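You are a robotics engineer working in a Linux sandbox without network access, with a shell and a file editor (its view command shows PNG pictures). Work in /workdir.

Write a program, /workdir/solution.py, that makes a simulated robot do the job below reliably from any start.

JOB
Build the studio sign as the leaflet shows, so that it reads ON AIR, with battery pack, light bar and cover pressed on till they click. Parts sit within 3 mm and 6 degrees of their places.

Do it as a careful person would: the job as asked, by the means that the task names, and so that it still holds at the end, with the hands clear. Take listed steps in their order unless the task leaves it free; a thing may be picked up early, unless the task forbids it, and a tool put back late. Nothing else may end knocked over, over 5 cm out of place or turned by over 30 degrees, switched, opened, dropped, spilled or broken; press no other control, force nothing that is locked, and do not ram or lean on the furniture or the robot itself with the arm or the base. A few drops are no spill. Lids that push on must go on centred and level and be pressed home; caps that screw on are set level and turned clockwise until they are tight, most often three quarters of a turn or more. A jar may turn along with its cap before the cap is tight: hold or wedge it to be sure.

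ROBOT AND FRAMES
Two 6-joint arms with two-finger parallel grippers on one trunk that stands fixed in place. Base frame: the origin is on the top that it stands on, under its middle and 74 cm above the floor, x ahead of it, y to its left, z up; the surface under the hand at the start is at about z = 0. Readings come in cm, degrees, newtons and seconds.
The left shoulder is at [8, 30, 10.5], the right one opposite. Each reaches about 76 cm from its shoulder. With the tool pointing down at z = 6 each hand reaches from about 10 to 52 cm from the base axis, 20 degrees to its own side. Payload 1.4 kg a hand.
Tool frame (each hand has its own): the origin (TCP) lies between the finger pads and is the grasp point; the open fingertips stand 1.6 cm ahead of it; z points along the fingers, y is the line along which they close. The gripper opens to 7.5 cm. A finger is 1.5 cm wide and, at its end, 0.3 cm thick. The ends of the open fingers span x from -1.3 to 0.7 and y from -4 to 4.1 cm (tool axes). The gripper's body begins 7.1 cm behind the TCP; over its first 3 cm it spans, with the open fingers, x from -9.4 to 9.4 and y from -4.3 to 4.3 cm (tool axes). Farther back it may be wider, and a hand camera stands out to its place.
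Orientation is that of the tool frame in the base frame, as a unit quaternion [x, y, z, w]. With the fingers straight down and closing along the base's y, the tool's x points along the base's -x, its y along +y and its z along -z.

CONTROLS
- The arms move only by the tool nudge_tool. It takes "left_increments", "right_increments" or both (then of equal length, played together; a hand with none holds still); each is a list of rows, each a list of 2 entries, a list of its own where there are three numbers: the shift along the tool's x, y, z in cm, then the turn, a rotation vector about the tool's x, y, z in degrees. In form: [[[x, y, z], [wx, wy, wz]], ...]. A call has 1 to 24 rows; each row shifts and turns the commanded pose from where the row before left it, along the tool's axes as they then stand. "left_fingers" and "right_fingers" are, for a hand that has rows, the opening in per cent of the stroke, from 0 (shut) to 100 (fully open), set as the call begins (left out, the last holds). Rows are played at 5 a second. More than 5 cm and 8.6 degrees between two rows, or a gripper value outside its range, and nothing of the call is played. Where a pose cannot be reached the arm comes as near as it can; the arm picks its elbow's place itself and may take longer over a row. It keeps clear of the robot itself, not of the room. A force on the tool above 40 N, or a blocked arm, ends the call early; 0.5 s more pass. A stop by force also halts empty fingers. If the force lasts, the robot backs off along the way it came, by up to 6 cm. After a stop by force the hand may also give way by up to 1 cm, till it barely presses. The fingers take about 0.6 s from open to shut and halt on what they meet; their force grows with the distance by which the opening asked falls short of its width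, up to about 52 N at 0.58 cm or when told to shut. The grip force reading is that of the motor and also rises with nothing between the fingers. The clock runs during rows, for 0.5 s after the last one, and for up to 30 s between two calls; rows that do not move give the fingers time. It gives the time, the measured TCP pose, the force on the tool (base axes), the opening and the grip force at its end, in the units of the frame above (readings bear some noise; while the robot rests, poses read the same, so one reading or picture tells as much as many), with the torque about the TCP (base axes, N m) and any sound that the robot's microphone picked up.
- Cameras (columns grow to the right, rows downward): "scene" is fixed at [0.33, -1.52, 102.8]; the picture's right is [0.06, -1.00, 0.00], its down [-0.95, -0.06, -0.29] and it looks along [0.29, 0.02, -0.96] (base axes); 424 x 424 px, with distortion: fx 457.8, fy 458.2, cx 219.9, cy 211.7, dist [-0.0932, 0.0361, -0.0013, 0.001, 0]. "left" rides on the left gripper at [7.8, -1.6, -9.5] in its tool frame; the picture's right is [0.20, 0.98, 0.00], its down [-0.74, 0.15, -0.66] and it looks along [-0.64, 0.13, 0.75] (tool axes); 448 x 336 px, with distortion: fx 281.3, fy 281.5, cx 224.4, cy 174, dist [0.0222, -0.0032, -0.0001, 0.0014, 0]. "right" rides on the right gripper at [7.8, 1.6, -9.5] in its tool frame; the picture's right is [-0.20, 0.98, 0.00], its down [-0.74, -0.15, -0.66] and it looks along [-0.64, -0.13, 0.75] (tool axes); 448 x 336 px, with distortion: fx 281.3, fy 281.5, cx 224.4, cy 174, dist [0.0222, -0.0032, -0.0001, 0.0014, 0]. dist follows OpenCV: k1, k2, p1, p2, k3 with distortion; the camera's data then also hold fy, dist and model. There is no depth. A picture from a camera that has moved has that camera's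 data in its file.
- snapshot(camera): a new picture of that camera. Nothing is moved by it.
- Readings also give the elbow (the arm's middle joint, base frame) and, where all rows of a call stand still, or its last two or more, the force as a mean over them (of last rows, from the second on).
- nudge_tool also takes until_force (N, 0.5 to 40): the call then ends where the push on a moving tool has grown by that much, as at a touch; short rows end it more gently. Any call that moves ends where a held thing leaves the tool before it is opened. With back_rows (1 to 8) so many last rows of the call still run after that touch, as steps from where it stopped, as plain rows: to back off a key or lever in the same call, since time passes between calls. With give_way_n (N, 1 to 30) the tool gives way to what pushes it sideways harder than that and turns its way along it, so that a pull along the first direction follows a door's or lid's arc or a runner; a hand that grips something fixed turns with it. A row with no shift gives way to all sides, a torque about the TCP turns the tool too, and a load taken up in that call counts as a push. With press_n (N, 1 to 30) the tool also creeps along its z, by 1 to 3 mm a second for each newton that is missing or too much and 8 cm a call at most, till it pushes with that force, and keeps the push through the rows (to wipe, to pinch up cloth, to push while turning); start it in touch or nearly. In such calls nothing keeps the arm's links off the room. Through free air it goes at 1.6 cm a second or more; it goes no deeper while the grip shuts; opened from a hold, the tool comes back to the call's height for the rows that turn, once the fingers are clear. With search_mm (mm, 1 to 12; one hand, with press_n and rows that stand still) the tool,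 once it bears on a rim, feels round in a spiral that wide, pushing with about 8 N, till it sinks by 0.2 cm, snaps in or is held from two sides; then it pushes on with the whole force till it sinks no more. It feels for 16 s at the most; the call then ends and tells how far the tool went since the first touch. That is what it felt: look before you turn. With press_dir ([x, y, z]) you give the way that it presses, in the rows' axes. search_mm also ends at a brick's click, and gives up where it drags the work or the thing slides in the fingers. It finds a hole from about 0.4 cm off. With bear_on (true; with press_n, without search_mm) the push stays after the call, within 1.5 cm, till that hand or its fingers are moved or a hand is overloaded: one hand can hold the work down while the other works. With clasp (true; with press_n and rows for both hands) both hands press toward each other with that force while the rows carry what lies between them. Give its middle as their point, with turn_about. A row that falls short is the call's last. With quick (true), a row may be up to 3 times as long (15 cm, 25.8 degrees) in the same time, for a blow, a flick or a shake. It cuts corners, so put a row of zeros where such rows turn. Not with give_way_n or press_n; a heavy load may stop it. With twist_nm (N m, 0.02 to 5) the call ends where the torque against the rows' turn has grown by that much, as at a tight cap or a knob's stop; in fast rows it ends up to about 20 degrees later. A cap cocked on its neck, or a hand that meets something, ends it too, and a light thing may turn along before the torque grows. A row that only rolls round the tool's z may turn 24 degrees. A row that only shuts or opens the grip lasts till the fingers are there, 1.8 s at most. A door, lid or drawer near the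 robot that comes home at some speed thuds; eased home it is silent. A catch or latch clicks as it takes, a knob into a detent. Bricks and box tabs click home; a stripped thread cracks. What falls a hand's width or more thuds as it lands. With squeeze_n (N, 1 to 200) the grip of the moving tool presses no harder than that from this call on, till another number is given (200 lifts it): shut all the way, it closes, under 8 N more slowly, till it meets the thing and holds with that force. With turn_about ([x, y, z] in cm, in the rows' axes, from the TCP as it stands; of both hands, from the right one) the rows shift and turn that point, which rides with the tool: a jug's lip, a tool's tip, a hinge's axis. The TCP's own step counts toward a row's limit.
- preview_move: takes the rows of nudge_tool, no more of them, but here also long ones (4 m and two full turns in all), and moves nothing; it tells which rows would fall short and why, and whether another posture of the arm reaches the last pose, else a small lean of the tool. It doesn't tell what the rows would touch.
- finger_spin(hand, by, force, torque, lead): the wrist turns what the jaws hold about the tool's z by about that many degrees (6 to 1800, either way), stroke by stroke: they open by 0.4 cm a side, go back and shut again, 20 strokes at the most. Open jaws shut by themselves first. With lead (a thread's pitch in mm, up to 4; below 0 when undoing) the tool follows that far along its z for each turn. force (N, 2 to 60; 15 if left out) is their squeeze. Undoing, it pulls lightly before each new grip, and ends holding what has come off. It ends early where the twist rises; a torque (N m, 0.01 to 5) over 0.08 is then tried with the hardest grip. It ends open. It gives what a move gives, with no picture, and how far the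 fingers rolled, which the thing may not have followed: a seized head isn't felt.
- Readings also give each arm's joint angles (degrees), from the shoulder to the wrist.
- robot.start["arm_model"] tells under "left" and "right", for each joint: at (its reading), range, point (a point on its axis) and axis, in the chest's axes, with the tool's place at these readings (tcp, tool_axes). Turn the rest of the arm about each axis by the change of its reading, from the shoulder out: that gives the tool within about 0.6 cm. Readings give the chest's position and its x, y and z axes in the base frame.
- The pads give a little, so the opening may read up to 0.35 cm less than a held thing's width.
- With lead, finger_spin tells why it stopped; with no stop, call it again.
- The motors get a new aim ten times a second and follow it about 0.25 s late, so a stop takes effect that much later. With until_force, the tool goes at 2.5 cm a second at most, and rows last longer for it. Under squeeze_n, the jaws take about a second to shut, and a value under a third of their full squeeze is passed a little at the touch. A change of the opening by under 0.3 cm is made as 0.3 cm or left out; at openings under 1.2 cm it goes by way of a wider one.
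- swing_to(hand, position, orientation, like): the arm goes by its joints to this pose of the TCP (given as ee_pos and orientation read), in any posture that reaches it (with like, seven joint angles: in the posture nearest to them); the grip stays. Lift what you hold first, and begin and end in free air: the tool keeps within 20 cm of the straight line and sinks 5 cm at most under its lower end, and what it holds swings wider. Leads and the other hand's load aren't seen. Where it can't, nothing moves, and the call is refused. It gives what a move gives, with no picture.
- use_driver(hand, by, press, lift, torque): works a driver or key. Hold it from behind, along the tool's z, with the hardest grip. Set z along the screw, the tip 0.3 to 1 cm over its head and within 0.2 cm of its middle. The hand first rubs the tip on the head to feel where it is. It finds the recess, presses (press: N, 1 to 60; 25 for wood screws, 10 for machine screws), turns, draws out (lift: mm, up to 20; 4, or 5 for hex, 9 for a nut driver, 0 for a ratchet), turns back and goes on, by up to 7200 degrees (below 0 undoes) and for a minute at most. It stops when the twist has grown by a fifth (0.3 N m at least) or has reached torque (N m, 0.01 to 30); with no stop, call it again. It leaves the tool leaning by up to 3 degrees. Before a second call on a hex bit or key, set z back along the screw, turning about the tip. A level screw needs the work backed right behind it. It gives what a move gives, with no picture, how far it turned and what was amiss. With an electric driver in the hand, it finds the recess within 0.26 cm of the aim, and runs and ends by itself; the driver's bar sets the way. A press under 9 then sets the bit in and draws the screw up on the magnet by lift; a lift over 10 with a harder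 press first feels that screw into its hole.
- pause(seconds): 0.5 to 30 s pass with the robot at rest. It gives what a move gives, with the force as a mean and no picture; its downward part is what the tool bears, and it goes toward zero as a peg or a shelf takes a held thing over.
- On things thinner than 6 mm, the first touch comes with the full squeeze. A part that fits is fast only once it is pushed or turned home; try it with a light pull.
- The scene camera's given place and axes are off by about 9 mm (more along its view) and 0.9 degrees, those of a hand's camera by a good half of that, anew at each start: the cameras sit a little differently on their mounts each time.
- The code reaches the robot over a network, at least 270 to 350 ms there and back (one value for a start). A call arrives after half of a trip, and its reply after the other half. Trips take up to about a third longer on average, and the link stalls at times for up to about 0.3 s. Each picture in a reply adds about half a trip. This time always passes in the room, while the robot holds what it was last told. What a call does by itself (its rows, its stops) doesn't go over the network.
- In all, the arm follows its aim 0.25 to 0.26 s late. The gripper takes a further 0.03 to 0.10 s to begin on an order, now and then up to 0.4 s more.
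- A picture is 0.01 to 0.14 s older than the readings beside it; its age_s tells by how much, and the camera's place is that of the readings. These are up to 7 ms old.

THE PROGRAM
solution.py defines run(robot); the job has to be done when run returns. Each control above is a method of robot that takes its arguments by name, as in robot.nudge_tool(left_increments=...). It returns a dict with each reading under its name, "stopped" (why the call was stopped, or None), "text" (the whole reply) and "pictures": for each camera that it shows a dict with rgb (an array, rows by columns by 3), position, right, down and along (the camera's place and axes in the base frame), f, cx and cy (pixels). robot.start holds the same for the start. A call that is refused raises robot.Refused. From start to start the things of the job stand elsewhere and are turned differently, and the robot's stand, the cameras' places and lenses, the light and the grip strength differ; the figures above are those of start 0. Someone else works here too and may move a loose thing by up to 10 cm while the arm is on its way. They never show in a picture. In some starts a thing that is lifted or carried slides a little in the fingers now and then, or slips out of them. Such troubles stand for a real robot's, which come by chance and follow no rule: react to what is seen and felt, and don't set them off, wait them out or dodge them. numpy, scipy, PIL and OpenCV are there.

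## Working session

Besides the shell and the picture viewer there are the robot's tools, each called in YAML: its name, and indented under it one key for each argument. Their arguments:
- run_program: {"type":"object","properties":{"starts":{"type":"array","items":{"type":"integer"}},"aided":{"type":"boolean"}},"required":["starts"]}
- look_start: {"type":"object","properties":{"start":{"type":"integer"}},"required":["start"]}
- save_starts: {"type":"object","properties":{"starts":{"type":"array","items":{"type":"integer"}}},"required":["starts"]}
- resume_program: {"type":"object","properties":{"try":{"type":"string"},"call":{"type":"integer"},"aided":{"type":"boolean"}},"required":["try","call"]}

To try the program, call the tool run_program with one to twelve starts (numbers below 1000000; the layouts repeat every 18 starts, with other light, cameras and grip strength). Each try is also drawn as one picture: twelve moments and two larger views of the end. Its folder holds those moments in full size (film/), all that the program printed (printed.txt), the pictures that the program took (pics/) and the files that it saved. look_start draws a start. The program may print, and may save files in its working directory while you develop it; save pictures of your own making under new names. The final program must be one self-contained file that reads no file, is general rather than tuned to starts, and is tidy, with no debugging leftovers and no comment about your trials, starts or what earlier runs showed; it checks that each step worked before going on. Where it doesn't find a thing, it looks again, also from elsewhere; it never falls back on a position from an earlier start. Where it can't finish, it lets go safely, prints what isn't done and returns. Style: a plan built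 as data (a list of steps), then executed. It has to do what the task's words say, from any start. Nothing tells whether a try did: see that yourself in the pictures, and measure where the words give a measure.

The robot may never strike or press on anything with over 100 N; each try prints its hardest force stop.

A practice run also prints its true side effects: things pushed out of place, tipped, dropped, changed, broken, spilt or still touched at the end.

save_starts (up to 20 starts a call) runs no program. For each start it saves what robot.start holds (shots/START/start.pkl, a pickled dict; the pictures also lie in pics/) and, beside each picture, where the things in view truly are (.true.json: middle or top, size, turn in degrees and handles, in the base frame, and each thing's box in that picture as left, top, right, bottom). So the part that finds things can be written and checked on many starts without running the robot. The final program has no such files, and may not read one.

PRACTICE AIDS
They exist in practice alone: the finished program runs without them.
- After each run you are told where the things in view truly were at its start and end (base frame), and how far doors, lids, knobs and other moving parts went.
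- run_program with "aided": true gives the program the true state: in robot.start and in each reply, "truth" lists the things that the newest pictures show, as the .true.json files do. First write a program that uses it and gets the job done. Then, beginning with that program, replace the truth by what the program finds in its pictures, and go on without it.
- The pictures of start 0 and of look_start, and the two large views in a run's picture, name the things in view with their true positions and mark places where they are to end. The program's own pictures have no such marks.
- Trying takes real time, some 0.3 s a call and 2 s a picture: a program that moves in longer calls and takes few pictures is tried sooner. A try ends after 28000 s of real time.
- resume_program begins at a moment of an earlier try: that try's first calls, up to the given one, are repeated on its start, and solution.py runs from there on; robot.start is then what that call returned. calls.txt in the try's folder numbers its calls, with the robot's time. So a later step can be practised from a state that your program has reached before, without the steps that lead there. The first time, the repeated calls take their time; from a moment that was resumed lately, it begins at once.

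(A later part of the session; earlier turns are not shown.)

```bash
cd /workdir && wc -l src/*.py dev/*.py && cat src/a_kin.py src/b_shapes.py
```

```text
   153 src/a_kin.py
   107 src/b_shapes.py
   140 src/c_models.py
   245 src/d_view.py
    62 src/e_hand.py
   156 src/f_space.py
   192 src/g_arm.py
   107 src/h_world.py
   184 src/i_eyes.py
   219 src/j_plan.py
   121 src/l_skills.py
   121 dev/a_kin_old.py
    46 dev/aid.py
     8 dev/an4.py
    30 dev/an5.py
    13 dev/an6.py
    65 dev/base0.py
    22 dev/common.py
    12 dev/crop.py
    17 dev/e1.py
    31 dev/e2.py
    39 dev/e3.py
    22 dev/e4.py
    33 dev/e5.py
    23 dev/e6.py
    53 dev/e7.py
    61 dev/fingerfit.py
    11 dev/grid.py
    16 dev/lay.py
    63 dev/letfit.py
    48 dev/mock.py
    16 dev/mont.py
    30 dev/plantest.py
    46 dev/rec.py
    21 dev/rect.py
    31 dev/rect2.py
    14 dev/rect3.py
     6 dev/show.py
    77 dev/sitefit.py
     7 dev/sv.py
    16 dev/t1.py
    12 dev/t2.py
  2696 total
import copy
import math

import cv2
import numpy as np
from scipy import ndimage
from scipy.spatial.distance import cdist
from scipy.spatial.transform import Rotation

# ---------------------------------------------------------------- geometry (cm, degrees)

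X, Y, Z = np.eye(3)


def unit(v):
    v = np.asarray(v, float)
    return v / np.linalg.norm(v)


def rot(axis, degrees):
    return cv2.Rodrigues(unit(axis) * math.radians(degrees))[0]


def rotvec(R):
    """Rotation vector of a matrix, in degrees."""
    return np.degrees(Rotation.from_matrix(R).as_rotvec())


def from_rotvec(w):
    return cv2.Rodrigues(np.radians(np.asarray(w, float)))[0]


def pose(R=None, p=(0, 0, 0)):
    T = np.eye(4)
    if R is not None:
        T[:3, :3] = R
    T[:3, 3] = p
    return T


def shift(x, y=None, z=None):
    return pose(None, x if y is None else (x, y, z))


def inv(T):
    return pose(T[:3, :3].T, -T[:3, :3].T @ T[:3, 3])


def apply(T, points):
    return np.asarray(points, float) @ T[:3, :3].T + T[:3, 3]


def turn_at(R, point):
    return pose(R, point - R @ point)


def twist(step, pivot):
    """The motion (base frame) that shifts by step[:3] and turns by step[3:] about pivot."""
    return shift(step[:3]) @ turn_at(from_rotvec(step[3:]), np.asarray(pivot, float))


def untwist(motion, pivot):
    return np.append(apply(motion, pivot) - pivot, rotvec(motion[:3, :3]))


def gap(A, B):
    """Distance and angle between two poses."""
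    c = (np.trace(A[:3, :3].T @ B[:3, :3]) - 1) / 2
    return np.linalg.norm(A[:3, 3] - B[:3, 3]), math.degrees(math.acos(min(1, max(-1, c))))


def blend(A, B, s):
    return pose(A[:3, :3] @ from_rotvec(s * rotvec(A[:3, :3].T @ B[:3, :3])), A[:3, 3] + s * (B[:3, 3] - A[:3, 3]))


def lattice(*axes):
    return np.stack(np.meshgrid(*axes, indexing="ij"), -1).reshape(-1, len(axes))


def tool_axes(along, closing):
    """Tool orientation from the direction of the fingers and the line along which they close."""
    z = unit(along)
    y = unit(closing - z * np.dot(closing, z))
    return np.column_stack([np.cross(y, z), y, z])


# ---------------------------------------------------------------- arm kinematics

DOWN = np.diag([-1.0, 1.0, -1.0])
SIDE = {"left": 1, "right": -1}
FOOT_X, FOOT_Y, SHOULDER_OUT, SHOULDER_Z = 6.0, 30.0, 2.0, 10.5
UPPER_ARM, FOREARM, FOREARM_BEND = 26.4, math.hypot(24.5, 6.0), math.atan2(6.0, 24.5)
WRIST_LINK, WRIST_TO_TCP = 7.4, np.array([4.4, 0.0, 16.63])
JOINT_LOW = np.array([-100, -55, 32, -80, 12, -118.0])
JOINT_HIGH = np.array([125, 100, 150, 88, 168, 118.0])


def spins(axis, radians):
    """Rotation matrices about one of the axes 0, 1, 2."""
    R = np.zeros(np.shape(radians) + (3, 3))
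    i, j = (axis + 1) % 3, (axis + 2) % 3
    R[..., axis, axis] = 1
    R[..., i, i] = R[..., j, j] = np.cos(radians)
    R[..., j, i] = np.sin(radians)
    R[..., i, j] = -R[..., j, i]
    return R


def forward(side, q):
    """TCP poses for rows of six joint angles, and the chain: shoulder, elbow, wrist pitch, wrist, wrist motor."""
    s = SIDE[side]
    q = np.radians(np.moveaxis(np.asarray(q, float), -1, 0))
    Rz = spins(2, -s * q[0])
    shoulder = np.array([FOOT_X, s * FOOT_Y, SHOULDER_Z]) + SHOULDER_OUT * Rz[..., 0]
    elbow = shoulder + UPPER_ARM * (Rz @ spins(1, q[1]))[..., 2]
    pitch = elbow + FOREARM * (Rz @ spins(1, q[1] + q[2] - np.pi / 2 - FOREARM_BEND))[..., 0]
    Rp = Rz @ spins(1, q[1] + q[2] + q[3] - np.pi)
    wrist = pitch - WRIST_LINK * Rp[..., 2]
    T = np.zeros(q[0].shape + (4, 4))
    T[..., :3, :3] = Rp @ spins(0, s * (q[4] - np.pi / 2)) @ spins(2, s * q[5]) @ DOWN
    T[..., :3, 3] = wrist + T[..., :3, :3] @ WRIST_TO_TCP
    T[..., 3, 3] = 1
    return T, np.stack([shoulder, elbow, pitch, wrist, wrist + 5 * Rp[..., 0]], -2)


def inverse(side, T):
    """Elbow-up joint angles for TCP poses; NaN where the arm is too short."""
    s = SIDE[side]
    R = T[..., :3, :3]
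    w = T[..., :3, 3] - R @ WRIST_TO_TCP - (FOOT_X, s * FOOT_Y, SHOULDER_Z)
    heading = np.arctan2(w[..., 1], w[..., 0])
    M = spins(2, -heading) @ R @ DOWN
    pitch = np.arctan2(M[..., 0, 2], M[..., 2, 2])
    r = np.hypot(w[..., 0], w[..., 1]) + WRIST_LINK * np.sin(pitch) - SHOULDER_OUT
    h = w[..., 2] + WRIST_LINK * np.cos(pitch)
    cosine = (r * r + h * h - UPPER_ARM ** 2 - FOREARM ** 2) / (2 * UPPER_ARM * FOREARM)
    bend = np.arccos(np.where(np.abs(cosine) < 1, cosine, np.nan))
    lift = np.arctan2(r, h) - np.arctan2(FOREARM * np.sin(bend), UPPER_ARM + FOREARM * cosine)
    elbow = bend + FOREARM_BEND
    return np.degrees(np.stack([-s * heading, lift, elbow, pitch + np.pi - lift - elbow,
                                np.pi / 2 - s * np.arcsin(np.clip(M[..., 1, 2], -1, 1)),
                                s * np.arctan2(M[..., 1, 0], M[..., 1, 1])], -1))


def leeway(q):
    """Degrees left to the nearest limit of the postures that are used; negative beyond."""
    return np.nan_to_num(np.minimum(q - JOINT_LOW, JOINT_HIGH - q).min(-1), nan=-99)


def joint_jacobian(side, q):
    """Shift and turn of the TCP for one degree of each joint."""
    T = forward(side, np.vstack([q, q + 0.01 * np.eye(6)]))[0]
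    return np.column_stack([untwist(A @ inv(T[0]), T[0, :3, 3]) for A in T[1:]]) / 0.01


# ---------------------------------------------------------------- solid models

def rect(x0, x1, y0, y1):
    return [(x0, y0), (x1, y0), (x1, y1), (x0, y1)]


def centred(x, y, wide, deep):
    return rect(x - wide / 2, x + wide / 2, y - deep / 2, y + deep / 2)


def oval(x, y, rx, ry, start=0, stop=360, n=16):
    angles = np.radians(np.linspace(start, stop, n, endpoint=abs(stop - start) < 360))
    return list(zip(x + rx * np.cos(angles), y + ry * np.sin(angles)))


class Prism:
    """An outline (first ring) with holes (further rings), drawn out along its own z."""

    def __init__(self, rings, z0, z1, frame=None, rims=(0, 1), uprights=True):
        self.z = (z0, z1)
        self.frame = np.eye(4) if frame is None else frame
        self.rims, self.uprights = rims, uprights
        self.rings = []
        for i, ring in enumerate(rings):
            ring = np.array(ring, float)
            anticlockwise = cv2.contourArea(ring.astype(np.float32), True) > 0
            self.rings.append(ring if anticlockwise == (i == 0) else ring[::-1])
        self.a = np.vstack(self.rings)
        self.e = np.vstack([np.roll(r, -1, 0) - r for r in self.rings])
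        self.low = np.append(self.a.min(0), z0)
        self.high = np.append(self.a.max(0), z1)

    def edges(self):
        """Every edge as start, end and the normals of the two faces that meet there."""
        found = []
        for ring in self.rings:
            after = np.roll(ring, -1, 0)
            normals = [unit((b[1] - a[1], a[0] - b[0], 0)) for a, b in zip(ring, after)]
            for i, (a, b) in enumerate(zip(ring, after)):
                found += [((*a, self.z[k]), (*b, self.z[k]), normals[i], Z * (2 * k - 1)) for k in self.rims]
                if self.uprights:
                    found.append(((*a, self.z[0]), (*a, self.z[1]), normals[i], normals[i - 1]))
        found = np.array(found, float).reshape(-1, 4, 3) @ self.frame[:3, :3].T
        found[:, :2] += self.frame[:3, 3]
        return found

    def cuts(self, starts, ends):
        """Which of the segments (body frame) pass through the solid."""
        back = inv(self.frame)
        p = apply(back, starts)
        d = apply(back, ends) - p
        d = np.where(np.abs(d) < 1e-9, 1e-9, d)
        ta, tb = (self.low - p) / d, (self.high - p) / d
        t0 = np.maximum(np.minimum(ta, tb).max(1), 0)
        t1 = np.minimum(np.maximum(ta, tb).min(1), 1)
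        hit = t0 < t1
        if hit.any():
            p, d, t0, t1 = p[hit, :2, None], d[hit, :2, None], t0[hit, None], t1[hit, None]
            wx, wy = self.a[:, 0] - p[:, 0], self.a[:, 1] - p[:, 1]
            det = d[:, 0] * self.e[:, 1] - d[:, 1] * self.e[:, 0] + 1e-15
            t = (wx * self.e[:, 1] - wy * self.e[:, 0]) / det
            s = (wx * d[:, 1] - wy * d[:, 0]) / det
            crossed = (s >= 0) & (s < 1)
            inside = (crossed & (t < t0 + 1e-6)).sum(1) % 2 == 1
            hit[hit] = inside | (crossed & (t >= t0 + 1e-6) & (t < t1 - 1e-6)).any(1)
        return hit


def block(x0, x1, y0, y1, z0, z1, **options):
    return Prism([rect(x0, x1, y0, y1)], z0, z1, **options)


class Shape:
    """A rigid thing made of prisms, with points sampled along its edges."""

    def __init__(self, prisms, step, marks=(), counts=None):
        self.prisms = prisms
        edges = np.vstack([p.edges() for p in list(prisms) + list(marks)])
        span = edges[:, 1] - edges[:, 0]
        length = np.linalg.norm(span, axis=1)
        self.counts = np.maximum(1, np.round(length / step)).astype(int) if counts is None else counts
        which = np.repeat(np.arange(len(edges)), self.counts)
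        along = np.concatenate([(np.arange(n) + 0.5) / n for n in self.counts])
        self.points = edges[which, 0] + along[:, None] * span[which]
        self.tangents = (span / length[:, None])[which]
        self.face_a, self.face_b = edges[which, 2], edges[which, 3]
        self.sharp = (self.face_a * self.face_b).sum(1) < 0.8
        self.edge = which
        self.low, self.high = edges[:, :2].min((0, 1)), edges[:, :2].max((0, 1))
        self.corners = np.array([(x, y, z) for x in (self.low[0], self.high[0])
                                 for y in (self.low[1], self.high[1]) for z in (self.low[2], self.high[2])])

    def cuts(self, starts, ends):
        hit = np.zeros(len(starts), bool)
        for prism in self.prisms:
            hit |= prism.cuts(starts, ends)
        return hit

    def hides(self, T, points, eye):
        """Which of the points (base frame) this shape, standing at T, hides from the eye."""
        back = inv(T)
        points, eye = apply(back, points), apply(back, eye)
        ray = eye - points
        starts = points + 0.06 * ray / np.linalg.norm(ray, axis=1, keepdims=True)
        return self.cuts(starts, np.broadcast_to(eye, starts.shape))
```

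```bash
cd /workdir && cat src/c_models.py src/e_hand.py src/f_space.py
```

```text
# ---------------------------------------------------------------- the work board (its middle is the origin of the site)

BOARD_HALF, BOARD_TOP = (14.5, 35.0), 0.6
PLINTH_X, PLINTH_HALF, PLINTH_TOP, SLOT_FLOOR = -6.35, (5.15, 13.0), 3.2, 2.35
LETTER_X, PANEL_X, BAR_X, BATTERY_X = -10.125, -8.32, -6.715, -3.425
LETTER_Y = {"O": 8.7, "N": 4.9, "A": -1.1, "I": -4.9, "R": -8.7}
POST_TOP, PIN_Y, PIN_TOP = 10.82, 12.12, 11.62
SOCKETS, SOCKET_TOP = ((-8.5, 22), (-8.5, 31), (0, 22), (0, 31), (8.5, 26.5)), 1.49


def site_shape():
    rim = centred(PLINTH_X, 0, 2 * PLINTH_HALF[0], 2 * PLINTH_HALF[1])
    slots = [centred(LETTER_X, y, 1.29, 3.39) for y in LETTER_Y.values()]
    slots += [centred(PANEL_X, 0, 0.52, 22.85), centred(BAR_X, 0, 1.52, 20.13), centred(BATTERY_X, 0, 3.33, 2.73)]
    prisms = [Prism([rim] + slots, SLOT_FLOOR, PLINTH_TOP), Prism([rim], BOARD_TOP, SLOT_FLOOR, rims=()),
              Prism([centred(0, 0, 2 * BOARD_HALF[0], 2 * BOARD_HALF[1])], 0, BOARD_TOP)]
    for s in (-1, 1):
        prisms.append(Prism([centred(PANEL_X, s * 12.11, 1.52, 1.38)], PLINTH_TOP, POST_TOP))
        prisms += [Prism([centred(PANEL_X + dx, s * 11.12, 0.5, 0.6)], PLINTH_TOP, POST_TOP) for dx in (-0.51, 0.51)]
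        prisms.append(Prism([oval(PANEL_X, s * PIN_Y, 0.34, 0.34, n=12)], POST_TOP, PIN_TOP, rims=(1,)))
    prisms += [Prism([centred(x, y, 2.42, 4.62), centred(x, y, 1.38, 3.48)], BOARD_TOP, SOCKET_TOP) for x, y in SOCKETS]
    return Shape(prisms, 0.6)


SITE = site_shape()


# ---------------------------------------------------------------- the parts (origin: middle of the underside; x: length)

UPRIGHT, HALF_TURN = pose(rot(X, 90)), pose(rot(Z, 180))
FINGERTIP = np.array([-0.15, 0, 1.6])


class Grasp:
    """A way to hold a part: the tool's pose in the part's frame, the width between the pads and a cost."""

    def __init__(self, tip, along, closing, width, cost):
        self.T = pose(tool_axes(along, closing), tip) @ shift(-FINGERTIP)
        self.width, self.cost = width, cost


def fan(middle, depth, along, closing, width, cost, tilts=range(-45, 46, 15)):
    """Grasps that lean about their closing line, the fingertips reaching depth beyond middle."""
    found = []
    for sign in (-1, 1):
        for tilt in tilts:
            leaning = rot(sign * closing, tilt) @ along
            tip = np.array(middle, float) + depth * leaning - 0.6 * abs(math.sin(math.radians(tilt))) * along * (depth == 0)
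            found.append(Grasp(tip, leaning, sign * closing, width, cost + ((tilt + 10) / 50) ** 2))
    return found


class Part:
    """A part of the sign: its model, how it may be held, where it belongs and where it is."""

    def __init__(self, name, shape, seat, entry, grasps, reversible=True, clicks=False):
        self.name, self.shape, self.grasps, self.clicks = name, shape, grasps, clicks
        self.seats = [pose(rot(Z, turn), seat) for turn in (-90, 90)[:1 + reversible]]
        self.depth = entry - seat[2]
        self.middle = (shape.low + shape.high) / 2
        self.boxes = [box(shape.low, shape.high)]
        self.balls = shell_balls(shape)
        self.pose, self.seated = None, False


def squarish(rx, low, high, power, n):
    c, s = np.array(oval(0, 0, 1, 1, n=n)).T
    return list(zip(rx * np.sign(c) * np.abs(c) ** power, (low + high + (high - low) * np.sign(s) * np.abs(s) ** power) / 2))


def serif(height, side):
    return oval(0.72 * side, height, 0.36, 0.36, -90 * side, 180 - 90 * side, 5)


GLYPHS = {
    "O": [squarish(1.62, 1.05, 5.77, 0.74, 28), squarish(0.87, 1.76, 5.04, 0.68, 20)],
    "N": [[(-1.63, 1.15), (-0.87, 1.15), (-0.87, 4.34), (0.79, 1.15), (1.63, 1.15), (1.63, 5.77), (0.87, 5.77),
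           (0.87, 2.6), (-0.78, 5.77), (-1.63, 5.77)]],
    "A": [[(-1.63, 1.15), (-0.85, 1.15), (-0.61, 2.04), (0.61, 2.04), (0.85, 1.15), (1.63, 1.15), (0.39, 5.77),
           (-0.39, 5.77)], [(-0.39, 2.82), (0.39, 2.82), (0, 4.39)]],
    "I": [serif(1.5, 1) + [(0.38, 1.86), (0.38, 5.04)] + serif(5.4, 1)
          + serif(5.4, -1) + [(-0.38, 5.04), (-0.38, 1.86)] + serif(1.5, -1)],
    "R": [[(-1.63, 1.15), (-0.88, 1.15), (-0.88, 2.91), (-0.22, 2.91), (0.79, 1.15), (1.65, 1.15), (0.6, 2.99)]
          + oval(0.16, 4.34, 1.36, 1.43, -54, 90, 9) + [(-1.63, 5.77)],
          [(-0.88, 3.67)] + oval(0.09, 4.36, 0.68, 0.69, -90, 90, 7) + [(-0.88, 5.05)]]}
GLYPH_WAISTS = {"O": (3.4, 3.25), "N": (3.4, 3.25), "R": (4.2, 3.2), "I": (5.0, 2.15)}


def letter(name):
    shape = Shape([Prism(GLYPHS[name], -0.56, 0.56, UPRIGHT), block(-1.65, 1.65, -0.6, 0.6, 0, 1.15)], 0.25)
    grasps = fan((0, 0, 4.5), 1.4, -Z, Y, 1.15, 0, range(-60, 61, 15))
    for s in (-1, 1):
        grasps += fan((0, 0.35 * s, 0.6), 0, s * Y, X, 3.3, 0.5)
        grasps += fan((-1.1 * (name == "N"), 0.35 * s, 2.9), 0, s * Y, Z, 5.8, 4, (-30, -15, 0, 15, 30))
    if name in GLYPH_WAISTS:
        height, width = GLYPH_WAISTS[name]
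        grasps += fan((0, 0, height), 0.8, -Z, X, width, 2, range(-60, 61, 15))
        for s in (-1, 1):
            grasps += fan((0, 0.35 * s, height), 0, s * Y, X, width, 2, (-30, -15, 0, 15, 30))
    else:
        grasps += fan((0, 0, 0.25), 0, -Z, X, 3.3, 3)
    return Part("letter " + name, shape, (LETTER_X, LETTER_Y[name], SLOT_FLOOR), PLINTH_TOP, grasps, name not in "NR")


def mark(ring, z):
    return Prism([ring], z - 0.01, z, rims=(1,), uprights=False)


def battery_pack():
    shape = Shape([block(-1.3, 1.3, -1.6, 1.6, 0.25, 2.8), block(-1.1, 1.1, -1.4, 1.4, 0, 0.25, rims=(0,), uprights=False)],
                  0.25, [block(-1.3, 1.3, -1.6, 1.6, 0, 1.75, rims=(1,), uprights=False)])
    axes = ((X, 2.6), (Y, 3.2), (Z, 2.8))
    grasps = [grasp for along, _ in axes for s in (-1, 1) for closing, width in axes if closing is not along
              for grasp in fan((0, 0, 1.55), 0.1, s * along, closing, width, 0, range(-60, 61, 15))]
    return Part("battery pack", shape, (BATTERY_X, 0, SLOT_FLOOR), PLINTH_TOP, grasps, clicks=True)


def light_bar():
    shape = Shape([block(-10, 10, -0.7, 0.7, 0, 2.2)], 0.4,
                  [mark(centred(x, 0, 0.55, 0.55), 2.2) for x in np.arange(-8.8, 9, 1.6)])
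    grasps = []
    for x in (-6, -3, 0, 3, 6):
        grasps += fan((x, 0, 1.1), 0, -Z, Y, 1.4, abs(x) / 2) + fan((x, 0, 1.1), 0, Z, Y, 1.4, abs(x) / 2, (-30, 0, 30))
        for s in (-1, 1):
            grasps += fan((x, 0.45 * s, 1.1), 0, s * Y, Z, 2.2, abs(x) / 6)
    return Part("light bar", shape, (BAR_X, 0, SLOT_FLOOR), PLINTH_TOP, grasps, clicks=True)


def red_panel():
    grasps = [grasp for x in (-6, -3, 0, 3, 6) for grasp in fan((x, 0, 6.2), 0, -Z, Y, 0.4, abs(x) / 3, range(-60, 61, 15))]
    return Part("red panel", Shape([block(-11.35, 11.35, -0.2, 0.2, 0, 8.5)], 0.4), (PANEL_X, 0, SLOT_FLOOR), POST_TOP, grasps)


def sign_cover():
    shape = Shape([block(-13, 13, -2.7, 2.7, 0, 0.9)], 0.4, [mark(oval(s * PIN_Y, 0, 0.42, 0.42, n=10), 0.9) for s in (-1, 1)])
    grasps = [grasp for x in (-6, -3, 0, 3, 6) for z, cost in ((-0.35, 0), (0.2, 2))
              for grasp in fan((x, 0, z), 0, -Z, Y, 5.4, cost + abs(x) / 2)]
    return Part("cover", shape, (PANEL_X, 0, POST_TOP), PIN_TOP, grasps, clicks=True)


# ---------------------------------------------------------------- the gripper as its own camera sees it

STROKE = 7.5
FINGER = {"tip out": (0.53, 0.26, 1.67), "tip in": (0.48, 0.0, 1.62), "tip far": (-0.78, -0.03, 1.5),
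          "knee": (0.54, 0.75, -1.09), "flank": (0.545, 1.62, -3.17), "shoulder": (0.54, 2.1, -4.29),
          "root in": (0.66, 0.35, -6.05), "root far": (-7.49, 0.37, -6.05),
          "heel": (0.54, 2.5, -5.3), "root out": (0.66, 2.65, -6.2)}
FINGER_HULLS = (("tip out", "tip in", "tip far", "knee", "root in", "root far"),
                ("knee", "flank", "shoulder", "heel", "root out", "root in", "root far"))


def nominal_mount(side):
    s = SIDE[side]
    u, _, v = np.linalg.svd([[0.2029 * s, -0.7387, -0.6428], [0.9792, 0.153 * s, 0.1332 * s], [0, -0.6564, 0.7544]])
    return pose(u @ v, (7.79, -1.61 * s, -9.49))


def finger_point(name, sign, opening):
    x, y, z = FINGER[name]
    return np.array([x, sign * (y + opening / 2), z])


def finger_outline(mount, opening):
    """Points and tangents (tool frame) on the silhouette of both fingers."""
    points, tangents = [], []
    for sign in (-1, 1):
        lines = [("tip out", "knee", 7, 1), ("knee", "flank", 7, 1), ("flank", "shoulder", 7, 1),
                 ("tip out", "tip in", 2, 1)]
        beyond = sign * mount[1, 3] - opening / 2
        if beyond < -0.6:
            lines += [("tip in", "tip far", 3, 1), ("tip far", "root far", 14, 0.62)]
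        if beyond > 0.5:
            lines += [("tip in", "root in", 12, 0.82)]
        for a, b, n, share in lines:
            a, b = finger_point(a, sign, opening), finger_point(b, sign, opening)
            points += [a + (b - a) * share * (i + 1) / (n + 1) for i in range(n)]
            tangents += [unit(b - a)] * n
    return np.array(points), np.array(tangents)


def finger_hulls(opening):
    return [[finger_point(name, sign, opening) for name in names] for sign in (-1, 1) for names in FINGER_HULLS]


def gripper_mask(view, mount, opening):
    """The pixels that the camera's own gripper covers."""
    hulls = finger_hulls(opening)
    hulls += [lattice((front, -6), span, (-6.05, -8.5))
              for front, span in ((0.66, (opening / 2 - 3.6, opening / 2 + 2.6)), (-1.2, (-opening / 2 - 2.7, 4)))]
    return cover(view, [apply(view.T @ inv(mount), hull) for hull in hulls], 3)


def fit_mount(side, shots):
    """The camera's true pose in the tool frame, from (view, opening) pairs that show the fingers, and its merit."""
    mount = nominal_mount(side)
    for view, _ in shots:
        view.T = mount
    motion, _, _, fit = match_edges([(view, *finger_outline(mount, opening)) for view, opening in shots], mount[:3, 3],
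                                    np.diag([0.5, 0.5, 0.5, 0.5, 0.5, 0.5]) ** 2)
    return inv(motion) @ mount, fit.mean()


# ---------------------------------------------------------------- free space

def finger_balls():
    """Balls (x, y from the pad outward, z, radius) that fill one finger."""
    balls = []
    for z in (1.45, 1.0, 0.5, -0.1, -0.8, -1.6, -2.5, -3.6, -4.9):
        inner = np.interp(z, (-6.05, 1.62), (0.36, 0))
        r = (np.interp(z, (-6.2, -4.29, -1.09, 1.67), (2.75, 2.1, 0.75, 0.26)) - inner) / 2
        near, far = 0.58 - r, np.interp(z, (-6.05, 1.5), (-7.9, -0.8)) + r
        balls += [(x, inner + r, z, r) for x in np.linspace(far, near, math.ceil((near - far) / (0.35 + r)) + 1)]
    return np.array(balls)


FINGER_BALLS = finger_balls()
BODY_BALLS = np.array([(x, y, -7.9, 1.8) for x in (-7.7, -5.3, -2.9, -0.6) for y in (-2.7, 0, 2.7)]
                      + [(-4.4, 0, z, 3.9) for z in (-11, -14, -17)] + [(x, 0, -12, 1.7) for x in (0.5, 3, 5.5)])


def gripper_balls(mount, opening):
    outward = FINGER_BALLS + (0, opening / 2, 0, 0)
    camera = np.append(mount[:3, 3] - mount[:3, 2], 2.6)
    return np.vstack([outward, outward * (1, -1, 1, 1), BODY_BALLS, camera])


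def gripper_boxes(T, mount, opening):
    return [box((-9.9, -5, -9.6), (1.4, 5, -5.8), T), box((-8.2, -3.8, -19), (-0.6, 3.8, -9), T),
            box((-1, -1.7, -13.7), (7.2, 1.7, -10.3), T), box((-2.4, -2.4, -3.6), (2.4, 2.4, 1.2), T @ mount)] + [
        box((far, -wide, z - 2.6), (0.6, wide, z), T) for z, far, wide in
        ((1.7, -3.2, opening / 2 + 0.75), (-0.9, -5.6, opening / 2 + 1.8), (-3.5, -8, opening / 2 + 2.7))]


def link_boxes(chain):
    across = np.cross(Z, chain[2] - chain[0] + 1e-6)
    return [box((-r, -r, -r), (r, r, np.linalg.norm(b - a) + r), pose(tool_axes(b - a, across), a))
            for a, b, r in zip([chain[0] * (1, 1, 0), *chain], chain, (5, 4.5, 5, 4, 3.5))]


def link_balls(chain):
    """Balls along the upper arm, the forearm and the wrist, for chains as forward gives them."""
    shoulder, elbow, pitch, wrist, motor = np.moveaxis(chain, -2, 0)
    centres = [shoulder + s * (elbow - shoulder) for s in (0.25, 0.5, 0.75)]
    centres += [elbow + s * (pitch - elbow) for s in (0, 0.2, 0.4, 0.6, 0.8)] + [pitch, wrist, motor]
    return np.stack(centres, -2), np.array([5, 5, 5, 6, 6, 5.5, 5, 5, 5, 4.5, 4.2])


def shell_balls(shape):
    """Small balls all over a shape's bounding box."""
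    r = min(0.45, (shape.high - shape.low).min() / 2)
    axes = [np.linspace(a + r, b - r, math.ceil((b - a - 2 * r) / 1.1) + 1) for a, b in zip(shape.low, shape.high)]
    centres = lattice(*axes)
    return np.column_stack([centres, np.full(len(centres), r)])


def box(low, high, T=None):
    """An obstacle: its centre's pose and its half sizes."""
    low, high = np.array(low, float), np.array(high, float)
    return (np.eye(4) if T is None else T) @ shift((low + high) / 2), (high - low) / 2


def clearance(centres, radii, boxes, enough=4.0):
    """For each set of balls (n, k, 3), the least gap to the table and the boxes, up to enough."""
    n, k = centres.shape[:2]
    flat = centres.reshape(-1, 3).astype(np.float32)
    radii = np.tile(radii, n).astype(np.float32)
    bottom = flat[:, 2] - radii
    gaps = np.minimum(bottom, enough)
    slack = radii + enough
    for T, half in boxes:
        extent = np.abs(T[:3, :3]) @ half
        near = np.flatnonzero(bottom < T[2, 3] + extent[2] + enough)
        for axis in (1, 0):
            near = near[np.abs(flat[near, axis] - T[axis, 3]) < extent[axis] + slack[near]]
        if len(near):
            beyond = np.abs((flat[near] - T[:3, 3]) @ T[:3, :3]) - half
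            distance = np.linalg.norm(np.maximum(beyond, 0), axis=1) + np.minimum(beyond.max(1), 0)
            gaps[near] = np.minimum(gaps[near], distance - radii[near])
    return gaps.reshape(n, k).min(1)


def ball_gap(a, b):
    """The least gap between two sets of balls (rows of x, y, z, radius)."""
    return (cdist(a[:, :3], b[:, :3]) - a[:, 3:] - b[:, 3]).min()


def carried(T, balls):
    return np.column_stack([apply(T, balls[:, :3]), balls[:, 3]])


def screened(boxes, points, eye):
    """Which of the points the boxes hide from the eye."""
    hidden = np.zeros(len(points), bool)
    for T, half in boxes:
        start = (points - T[:3, 3]) @ T[:3, :3]
        ray = (eye - points) @ T[:3, :3] + 1e-9
        a, b = (-half - start) / ray, (half - start) / ray
        hidden |= np.maximum(np.minimum(a, b).max(1), 0) < np.minimum(np.maximum(a, b).min(1), 1)
    return hidden


JOINT_LEVER = np.array([0.7, 0.7, 0.6, 0.45, 0.35, 0.25])


def joint_line(a, b, step=1.0):
    """Postures from a to b, so close that nothing on the arm moves much more than step between them."""
    n = max(1, math.ceil(np.linalg.norm((b - a) * JOINT_LEVER) / step))
    return a + np.linspace(0, 1, n + 1)[1:, None] * (b - a)


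def find_path(start, goal, is_free, rounds=250):
    """Corners of a free path in joint space (two trees grown toward each other), or None."""
    def passable(a, b):
        line = joint_line(a, b)
        return is_free(line[::-5]).all() and is_free(line).all()

    if passable(start, goal):
        return [start, goal]
    chance = np.random.default_rng(1)
    trees = [([start], [-1]), ([goal], [-1])]

    def grow(tree, aim):
        nodes, parents = tree
        nearest = int(np.linalg.norm((np.array(nodes) - aim) * JOINT_LEVER, axis=1).argmin())
        line = joint_line(nodes[nearest], aim)
        free = is_free(line)
        reached = len(line) if free.all() else int(free.argmin()) - 1
        if reached <= 0:
            return False
        nodes.append(line[reached - 1])
        parents.append(nearest)
        return free.all()

    def branch(tree):
        nodes, parents = tree
        i, found = len(nodes) - 1, []
        while i >= 0:
            found.append(nodes[i])
            i = parents[i]
        return found

    for k in range(rounds):
        spread = min(1.0, 0.3 + k / 40)
        aim = start + chance.random() * (goal - start) + spread * (chance.normal(size=6) * (20, 15, 20, 20, 20, 30)
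                                                                   - (0, 15, 25, 10, 0, 0))
        first, second = trees[k % 2], trees[1 - k % 2]
        grow(first, np.clip(aim, JOINT_LOW + 3, JOINT_HIGH - 3))
        if grow(second, first[0][-1]):
            path = branch(trees[0])[::-1] + branch(trees[1])[1:]
            short = [path[0]]
            i = 0
            while i < len(path) - 1:
                i = next((j for j in range(len(path) - 1, i + 1, -1) if passable(path[i], path[j])), i + 1)
                short.append(path[i])
            return short
    return None
```

```bash
cd /workdir && cat src/g_arm.py src/h_world.py
```

```text
# ---------------------------------------------------------------- arms

class Trouble(Exception):
    """Something did not go as planned; the step may be tried again."""


BACKLASH = np.array([0.175, 0.1, 0.05, 0.07, 0.14, 0.05])


class Calibration:
    """A Kalman filter over where the robot stands on the site and how far each joint is off its reading.

    Its state: the stand (x, y, turn), then for each arm six lasting offsets and six that fade as the arm moves.
    """

    LASTING = {"left": slice(3, 9), "right": slice(15, 21)}
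    FADING = {"left": slice(9, 15), "right": slice(21, 27)}
    WANDER, FADE_TRAVEL = 0.3, 35.0
    MODEL_ERROR = np.diag([0.01, 0.01, 0.01, 0.03, 0.03, 0.03]) ** 2

    def __init__(self, stand):
        self.stand = stand
        self.state = np.zeros(27)
        self.covariance = np.diag([1.5, 1.5, 1.0] + ([2.2] * 6 + [self.WANDER] * 6) * 2) ** 2

    def base(self):
        return shift(*self.state[:2], 0) @ pose(rot(Z, self.state[2])) @ self.stand

    def offsets(self, side):
        return self.state[self.LASTING[side]] + self.state[self.FADING[side]]

    def forward(self, side, q):
        T, chain = forward(side, q + self.offsets(side))
        return self.base() @ T, apply(self.base(), chain)

    def inverse(self, side, T):
        return inverse(side, inv(self.base()) @ T) - self.offsets(side)

    def moved(self, side, change):
        keep = np.ones(27)
        keep[self.FADING[side]] = math.exp(-np.linalg.norm(change * JOINT_LEVER) / self.FADE_TRAVEL)
        self.state *= keep
        self.covariance = self.covariance * np.outer(keep, keep) + np.diag((1 - keep ** 2) * self.WANDER ** 2)
        self.covariance[self.FADING[side], self.FADING[side]] += np.diag(np.minimum(np.abs(change), BACKLASH) ** 2 / 4)

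    def jacobian(self, side, q, pivot):
        """The hand's twist about pivot for a change of the state."""
        J = np.zeros((6, 27))
        J[:2, :2] = np.eye(2)
        J[:, 2] = np.append(np.radians(np.cross(Z, pivot - (*self.state[:2], 0))), Z)
        T = self.forward(side, np.vstack([q, q + 0.01 * np.eye(6)]))[0]
        J[:, self.LASTING[side]] = J[:, self.FADING[side]] = np.column_stack(
            [untwist(A @ inv(T[0]), pivot) for A in T[1:]]) / 0.01
        return J

    def uncertainty(self, side, q, pivot):
        J = self.jacobian(side, q, pivot)
        return J @ self.covariance @ J.T + self.MODEL_ERROR

    def learn(self, side, q, pivot, H, g):
        """Takes in normal equations for the hand's twist about pivot."""
        J = self.jacobian(side, q, pivot)
        expected = H + H @ self.uncertainty(side, q, pivot) @ H + 1e-3 * np.eye(6)
        self.covariance = self.covariance * np.clip(g @ np.linalg.solve(expected, g) / 15, 1, 6)
        soften = np.linalg.inv(np.eye(6) + H @ self.MODEL_ERROR)
        self.covariance = np.linalg.inv(np.linalg.inv(self.covariance) + J.T @ soften @ H @ J)
        self.state += self.covariance @ J.T @ soften @ g


STILL = [[0, 0, 0], [0, 0, 0]]
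JOINT_JITTER = np.array([0.08, 0.25, 0.2, 0.14, 0.14, 0.14])


class Arm:
    """One arm. Its joints stick until the command leads them by a certain band, so every move adds that lead."""

    def __init__(self, robot, side, calibration):
        self.robot, self.side, self.calibration = robot, side, calibration
        self.mount = nominal_mount(side)
        self.part, self.hold, self.grasp = None, None, None
        self.lead, self.heading = np.zeros(6), np.zeros(6)
        self.q = np.delete(robot.start[side + "_joint angles"], 2)
        self.read(robot.start)

    def band(self):
        reach = np.linalg.norm(forward(self.side, self.q)[1][3, :2] - (FOOT_X, SIDE[self.side] * FOOT_Y))
        return np.array([0.36, max(0.5, 0.031 * reach), 0.8, 0.74, 0.76, 0.68]) + BACKLASH

    def note(self, motors):
        """Takes in the motors' angles; the links follow them with some play."""
        q = np.clip(self.q, motors - BACKLASH, motors + BACKLASH)
        self.calibration.moved(self.side, q - self.q)
        self.lead = self.lead - (q - self.q)
        self.q = q

    def read(self, reply):
        self.reply = reply
        q = np.delete(reply[self.side + "_joint angles"], 2)
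        T = pose(Rotation.from_quat(reply[self.side + "_orientation"]).as_matrix(), reply[self.side + "_ee_pos"])
        weight = np.array([4, 4, 4, 0.5, 0.5, 0.5])
        A = weight[:, None] * joint_jacobian(self.side, q)
        miss = weight * untwist(T @ inv(forward(self.side, q)[0]), T[:3, 3])
        self.note(q + np.linalg.solve(A.T @ A + np.eye(6), A.T @ miss))
        self.opening = reply[self.side + "_opening"]

    def pose(self):
        return self.calibration.forward(self.side, self.q)[0]

    def joints(self, T):
        return self.calibration.inverse(self.side, T)

    def nudge(self, rows, opening=None, **options):
        if opening is not None:
            options[self.side + "_fingers"] = float(np.clip(100 * opening / STROKE, 0, 100))
        self.read(self.robot.nudge_tool(**{self.side + "_increments": rows}, **options))
        return self.reply

    def command(self, aims, **options):
        """Plays rows that take the joints' command through the aims; tells whether all of them were played."""
        dense = [self.q + self.lead]
        for aim in aims:
            distance, angle = gap(*forward(self.side, np.array([dense[-1], aim]))[0])
            dense += list(np.linspace(dense[-1], aim, 1 + max(1, math.ceil(max(distance / 4.7, angle / 8.2))))[1:])
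        for batch in np.array_split(np.arange(1, len(dense)), math.ceil((len(dense) - 1) / 24)):
            T = forward(self.side, np.array(dense[batch[0] - 1:batch[-1] + 1]))[0]
            steps = [inv(A) @ B for A, B in zip(T, T[1:])]
            self.lead = self.lead + dense[batch[-1]] - dense[batch[0] - 1]
            if self.nudge([[S[:3, 3].tolist(), rotvec(S[:3, :3]).tolist()] for S in steps], **options)["stopped"]:
                self.lead, self.heading = np.zeros(6), np.zeros(6)
                return False
        return True

    def follow(self, postures, rest=1, touching=False, **options):
        """Takes the joints through the postures. In free air, whatever lead remains is known to be the band."""
        aims, before, band = [], self.q, self.band()
        for q in postures:
            self.heading = np.where(np.abs(q - before) > 0.01, np.sign(q - before), self.heading)
            aims.append(q + self.heading * band)
            before = q
        done = self.command(aims + aims[-1:] * rest, **options)
        if not touching:
            self.lead = self.heading * self.band()
        return done

    def sweep(self, corners, speed=3.2, **options):
        """Runs along a path in joint space, starting and ending gently."""
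        line = np.vstack([self.q] + [joint_line(a, b, 0.5) for a, b in zip([self.q] + corners[1:], corners[1:])])
        T = forward(self.side, line)[0]
        cost = [max(d / speed, a / (2.1 * speed), 1e-6) for d, a in (gap(A, B) for A, B in zip(T, T[1:]))]
        clock = np.append(0, np.cumsum(cost))
        n = math.ceil(clock[-1] + 2.5)
        pace = np.minimum(np.minimum(np.arange(1, n + 1) / 2, np.arange(n, 0, -1) / 3.5), 1)
        ticks = np.cumsum(pace) / pace.sum() * clock[-1]
        return self.follow(np.column_stack([np.interp(ticks, clock, joint) for joint in line.T]), **options)

    def slide(self, goal, step=0.7, **options):
        """Takes the tool along a straight line."""
        start = self.pose()
        distance, angle = gap(start, goal)
        n = max(1, math.ceil(max(distance / step, angle / (4 * step))))
        postures = self.joints(np.array([blend(start, goal, (i + 1) / n) for i in range(n)]))
        if leeway(postures).min() < -2:
            raise Trouble("a straight move is out of reach")
        if not self.follow(postures, **options):
            raise Trouble(f"the {self.side} arm was stopped: {self.reply['stopped']}")

    def settle(self, goal, points, tolerance, tries=5):
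        """Brings points (tool frame) to where the goal pose has them, moving as few joints as will do."""
        for attempt in range(tries + 1):
            T = self.calibration.forward(self.side, np.vstack([self.q, self.q + 0.01 * np.eye(6)]))[0]
            places = np.array([apply(A, points).ravel() for A in T])
            miss = apply(goal, points).ravel() - places[0]
            error = np.linalg.norm(miss.reshape(-1, 3), axis=1).max()
            if error < tolerance or attempt == tries:
                return error
            J = (places[1:] - places[0]).T / 0.01
            options = []
            for used in lattice(*[(0, 1)] * 6)[1:]:
                change = np.linalg.lstsq(J * used, miss, rcond=None)[0] * used
                jitter = JOINT_JITTER * used * np.where(change * self.heading > 0, 0.6, 1)
                options.append((((miss - J @ change) ** 2).sum() + ((J * jitter) ** 2).sum(), change))
            self.follow([self.q + min(options, key=lambda option: option[0])[1]])

    def fingers(self, opening, **options):
        return self.nudge([STILL], opening, **options)

    def boxes(self, q=None):
        """The arm as obstacles."""
        T, chain = self.calibration.forward(self.side, self.q if q is None else q)
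        return gripper_boxes(T, self.mount, self.opening) + link_boxes(chain)


# ---------------------------------------------------------------- the work space and travel through it

FIXTURES = ([box((-BOARD_HALF[0], -BOARD_HALF[1], -1), (*BOARD_HALF, BOARD_TOP)),
             box((PLINTH_X - PLINTH_HALF[0], -PLINTH_HALF[1], 0), (PLINTH_X + PLINTH_HALF[0], PLINTH_HALF[1], PLINTH_TOP))]
            + [box((-0.76, -0.99, 0), (0.76, 0.99, POST_TOP), shift(PANEL_X, s * 11.81, 0)) for s in (-1, 1)]
            + [box((-0.34, -0.34, 0), (0.34, 0.34, PIN_TOP), shift(PANEL_X, s * PIN_Y, 0)) for s in (-1, 1)]
            + [box((-1.21, -2.31, 0), (1.21, 2.31, SOCKET_TOP), shift(x, y, 0)) for x, y in SOCKETS]
            + [box((x - 0.9, -19.6, 0), (x + 0.9, -17, 2.6)) for x in (-7.5, 7.5)]
            + [box((x - 0.6, -32.6, 0), (x + 0.6, -26.4, 1.4)) for x in (-9, 9)])
ROBOT_FIXTURES = ([box((-5.5, -5.5, 0), (5.5, 5.5, 1)), box((-4, -4, 0), (4, 4, 6)), box((-2.5, -2.5, 0), (2.5, 2.5, 120))]
                  + [box((2, y - 10.5, 0), (10, y + 10.5, 1)) for y in (-FOOT_Y, FOOT_Y)])
ABOVE_LOOSE_THINGS = 8.0


class World:
    """The arms, the parts and all that stands in the way, in the frame of the site."""

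    def __init__(self, robot):
        self.calibration = Calibration(np.eye(4))
        self.arms = {side: Arm(robot, side, self.calibration) for side in SIDE}
        self.parts = {}
        self.surroundings = []

    def other(self, arm):
        return self.arms["left" if arm.side == "right" else "right"]

    def standing(self, skip=()):
        """The parts whose places are known and that no hand holds."""
        held = [arm.part for arm in self.arms.values()]
        return [part for part in self.parts.values() if part.pose is not None and part not in held and part not in skip]

    def obstacles(self, skip=()):
        base = self.calibration.base()
        return (FIXTURES + self.surroundings + [(base @ T, half) for T, half in ROBOT_FIXTURES]
                + [(part.pose @ T, half) for part in self.standing(skip) for T, half in part.boxes])

    def balls(self, arm, postures, opening, load=None):
        """Centres and radii of the balls that fill the hand, its load (balls in the tool frame) and the arm."""
        T, chain = self.calibration.forward(arm.side, postures)
        hand = gripper_balls(arm.mount, opening)
        hand = hand if load is None else np.vstack([hand, load])
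        links, radii = link_balls(chain)
        centres = hand[:, :3] @ T[:, :3, :3].transpose(0, 2, 1) + T[:, None, :3, 3]
        return np.concatenate([centres, links], 1), np.append(hand[:, 3], radii), T

    def own_clearance(self, arm, centres, radii):
        """The gap between a hand and its own arm's foot and upper arm."""
        hand, upper = centres[:, :-11], centres[:, -11:-8]
        foot = apply(self.calibration.base(), [(FOOT_X, SIDE[arm.side] * FOOT_Y, z) for z in (3, 9)])
        own = np.concatenate([upper, np.broadcast_to(foot, (len(centres), 2, 3))], 1)
        return (np.linalg.norm(hand[:, :, None] - own[:, None], axis=3) - radii[:-11, None] - 6).min((1, 2))

    def room(self, arm, postures, opening, obstacles, load=None):
        centres, radii, _ = self.balls(arm, postures, opening, load)
        return np.minimum(clearance(centres, radii, obstacles, 6), self.own_clearance(arm, centres, radii))

    def margin(self, arm, q):
        spread = self.calibration.uncertainty(arm.side, q, self.calibration.forward(arm.side, q)[0][:3, 3])
        return 1.3 + 1.3 * math.sqrt(np.linalg.eigvalsh(spread[:3, :3])[-1])

    def load(self, arm):
        if arm.part is None:
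            return None
        return carried(arm.hold, arm.part.balls)

    def route(self, arm, goal):
        """A path that keeps its distance and, but for its ends, stays above the loose things; None if there is none."""
        other = self.other(arm)
        obstacles, load = self.obstacles() + other.boxes(), self.load(arm)
        if other.part is not None:
            obstacles += [(other.pose() @ other.hold @ T, half) for T, half in other.part.boxes]
        margin = self.margin(arm, goal)

        def measure(postures):
            centres, radii, T = self.balls(arm, postures, arm.opening, load)
            room = np.minimum(clearance(centres, radii, obstacles, margin + 0.1), self.own_clearance(arm, centres, radii))
            return room, (centres[..., 2] - radii).min(1), T[:, :3, 3]

        ends = np.array([arm.q, goal])
        end_room, end_low, end_place = measure(ends)

        def is_free(postures):
            room, low, place = measure(postures)
            away = np.linalg.norm((postures[:, None] - ends) * JOINT_LEVER, axis=2)
            aside = np.linalg.norm((place[:, None] - end_place)[..., :2], axis=2)
            return ((room >= np.minimum(margin, (end_room - 0.15 + 0.15 * away).min(1)))
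                    & (low >= np.minimum(ABOVE_LOOSE_THINGS, (end_low - 1.5 + 0.7 * aside).min(1))))

        return find_path(arm.q, goal, is_free)

    def travel(self, arm, goal, make_way=True):
        """Goes to a posture; the other arm makes way if it must and may."""
        other = self.other(arm)
        blocked = make_way and self.room(arm, goal[None], arm.opening, other.boxes(), self.load(arm))[0] < 4
        path = None if blocked else self.route(arm, goal)
        if path is None and make_way and np.abs(other.q - PARKED).max() > 5:
            self.travel(other, PARKED, False)
            path = self.route(arm, goal)
        if path is None:
            raise Trouble(f"no free way for the {arm.side} arm")
        if not arm.sweep(path, 3.4 if arm.part is None else 2.6):
            raise Trouble(f"the {arm.side} arm was stopped on its way: {arm.reply['stopped']}")


PARKED = np.array([-75.0, -15, 104, 76, 90, 0])
```

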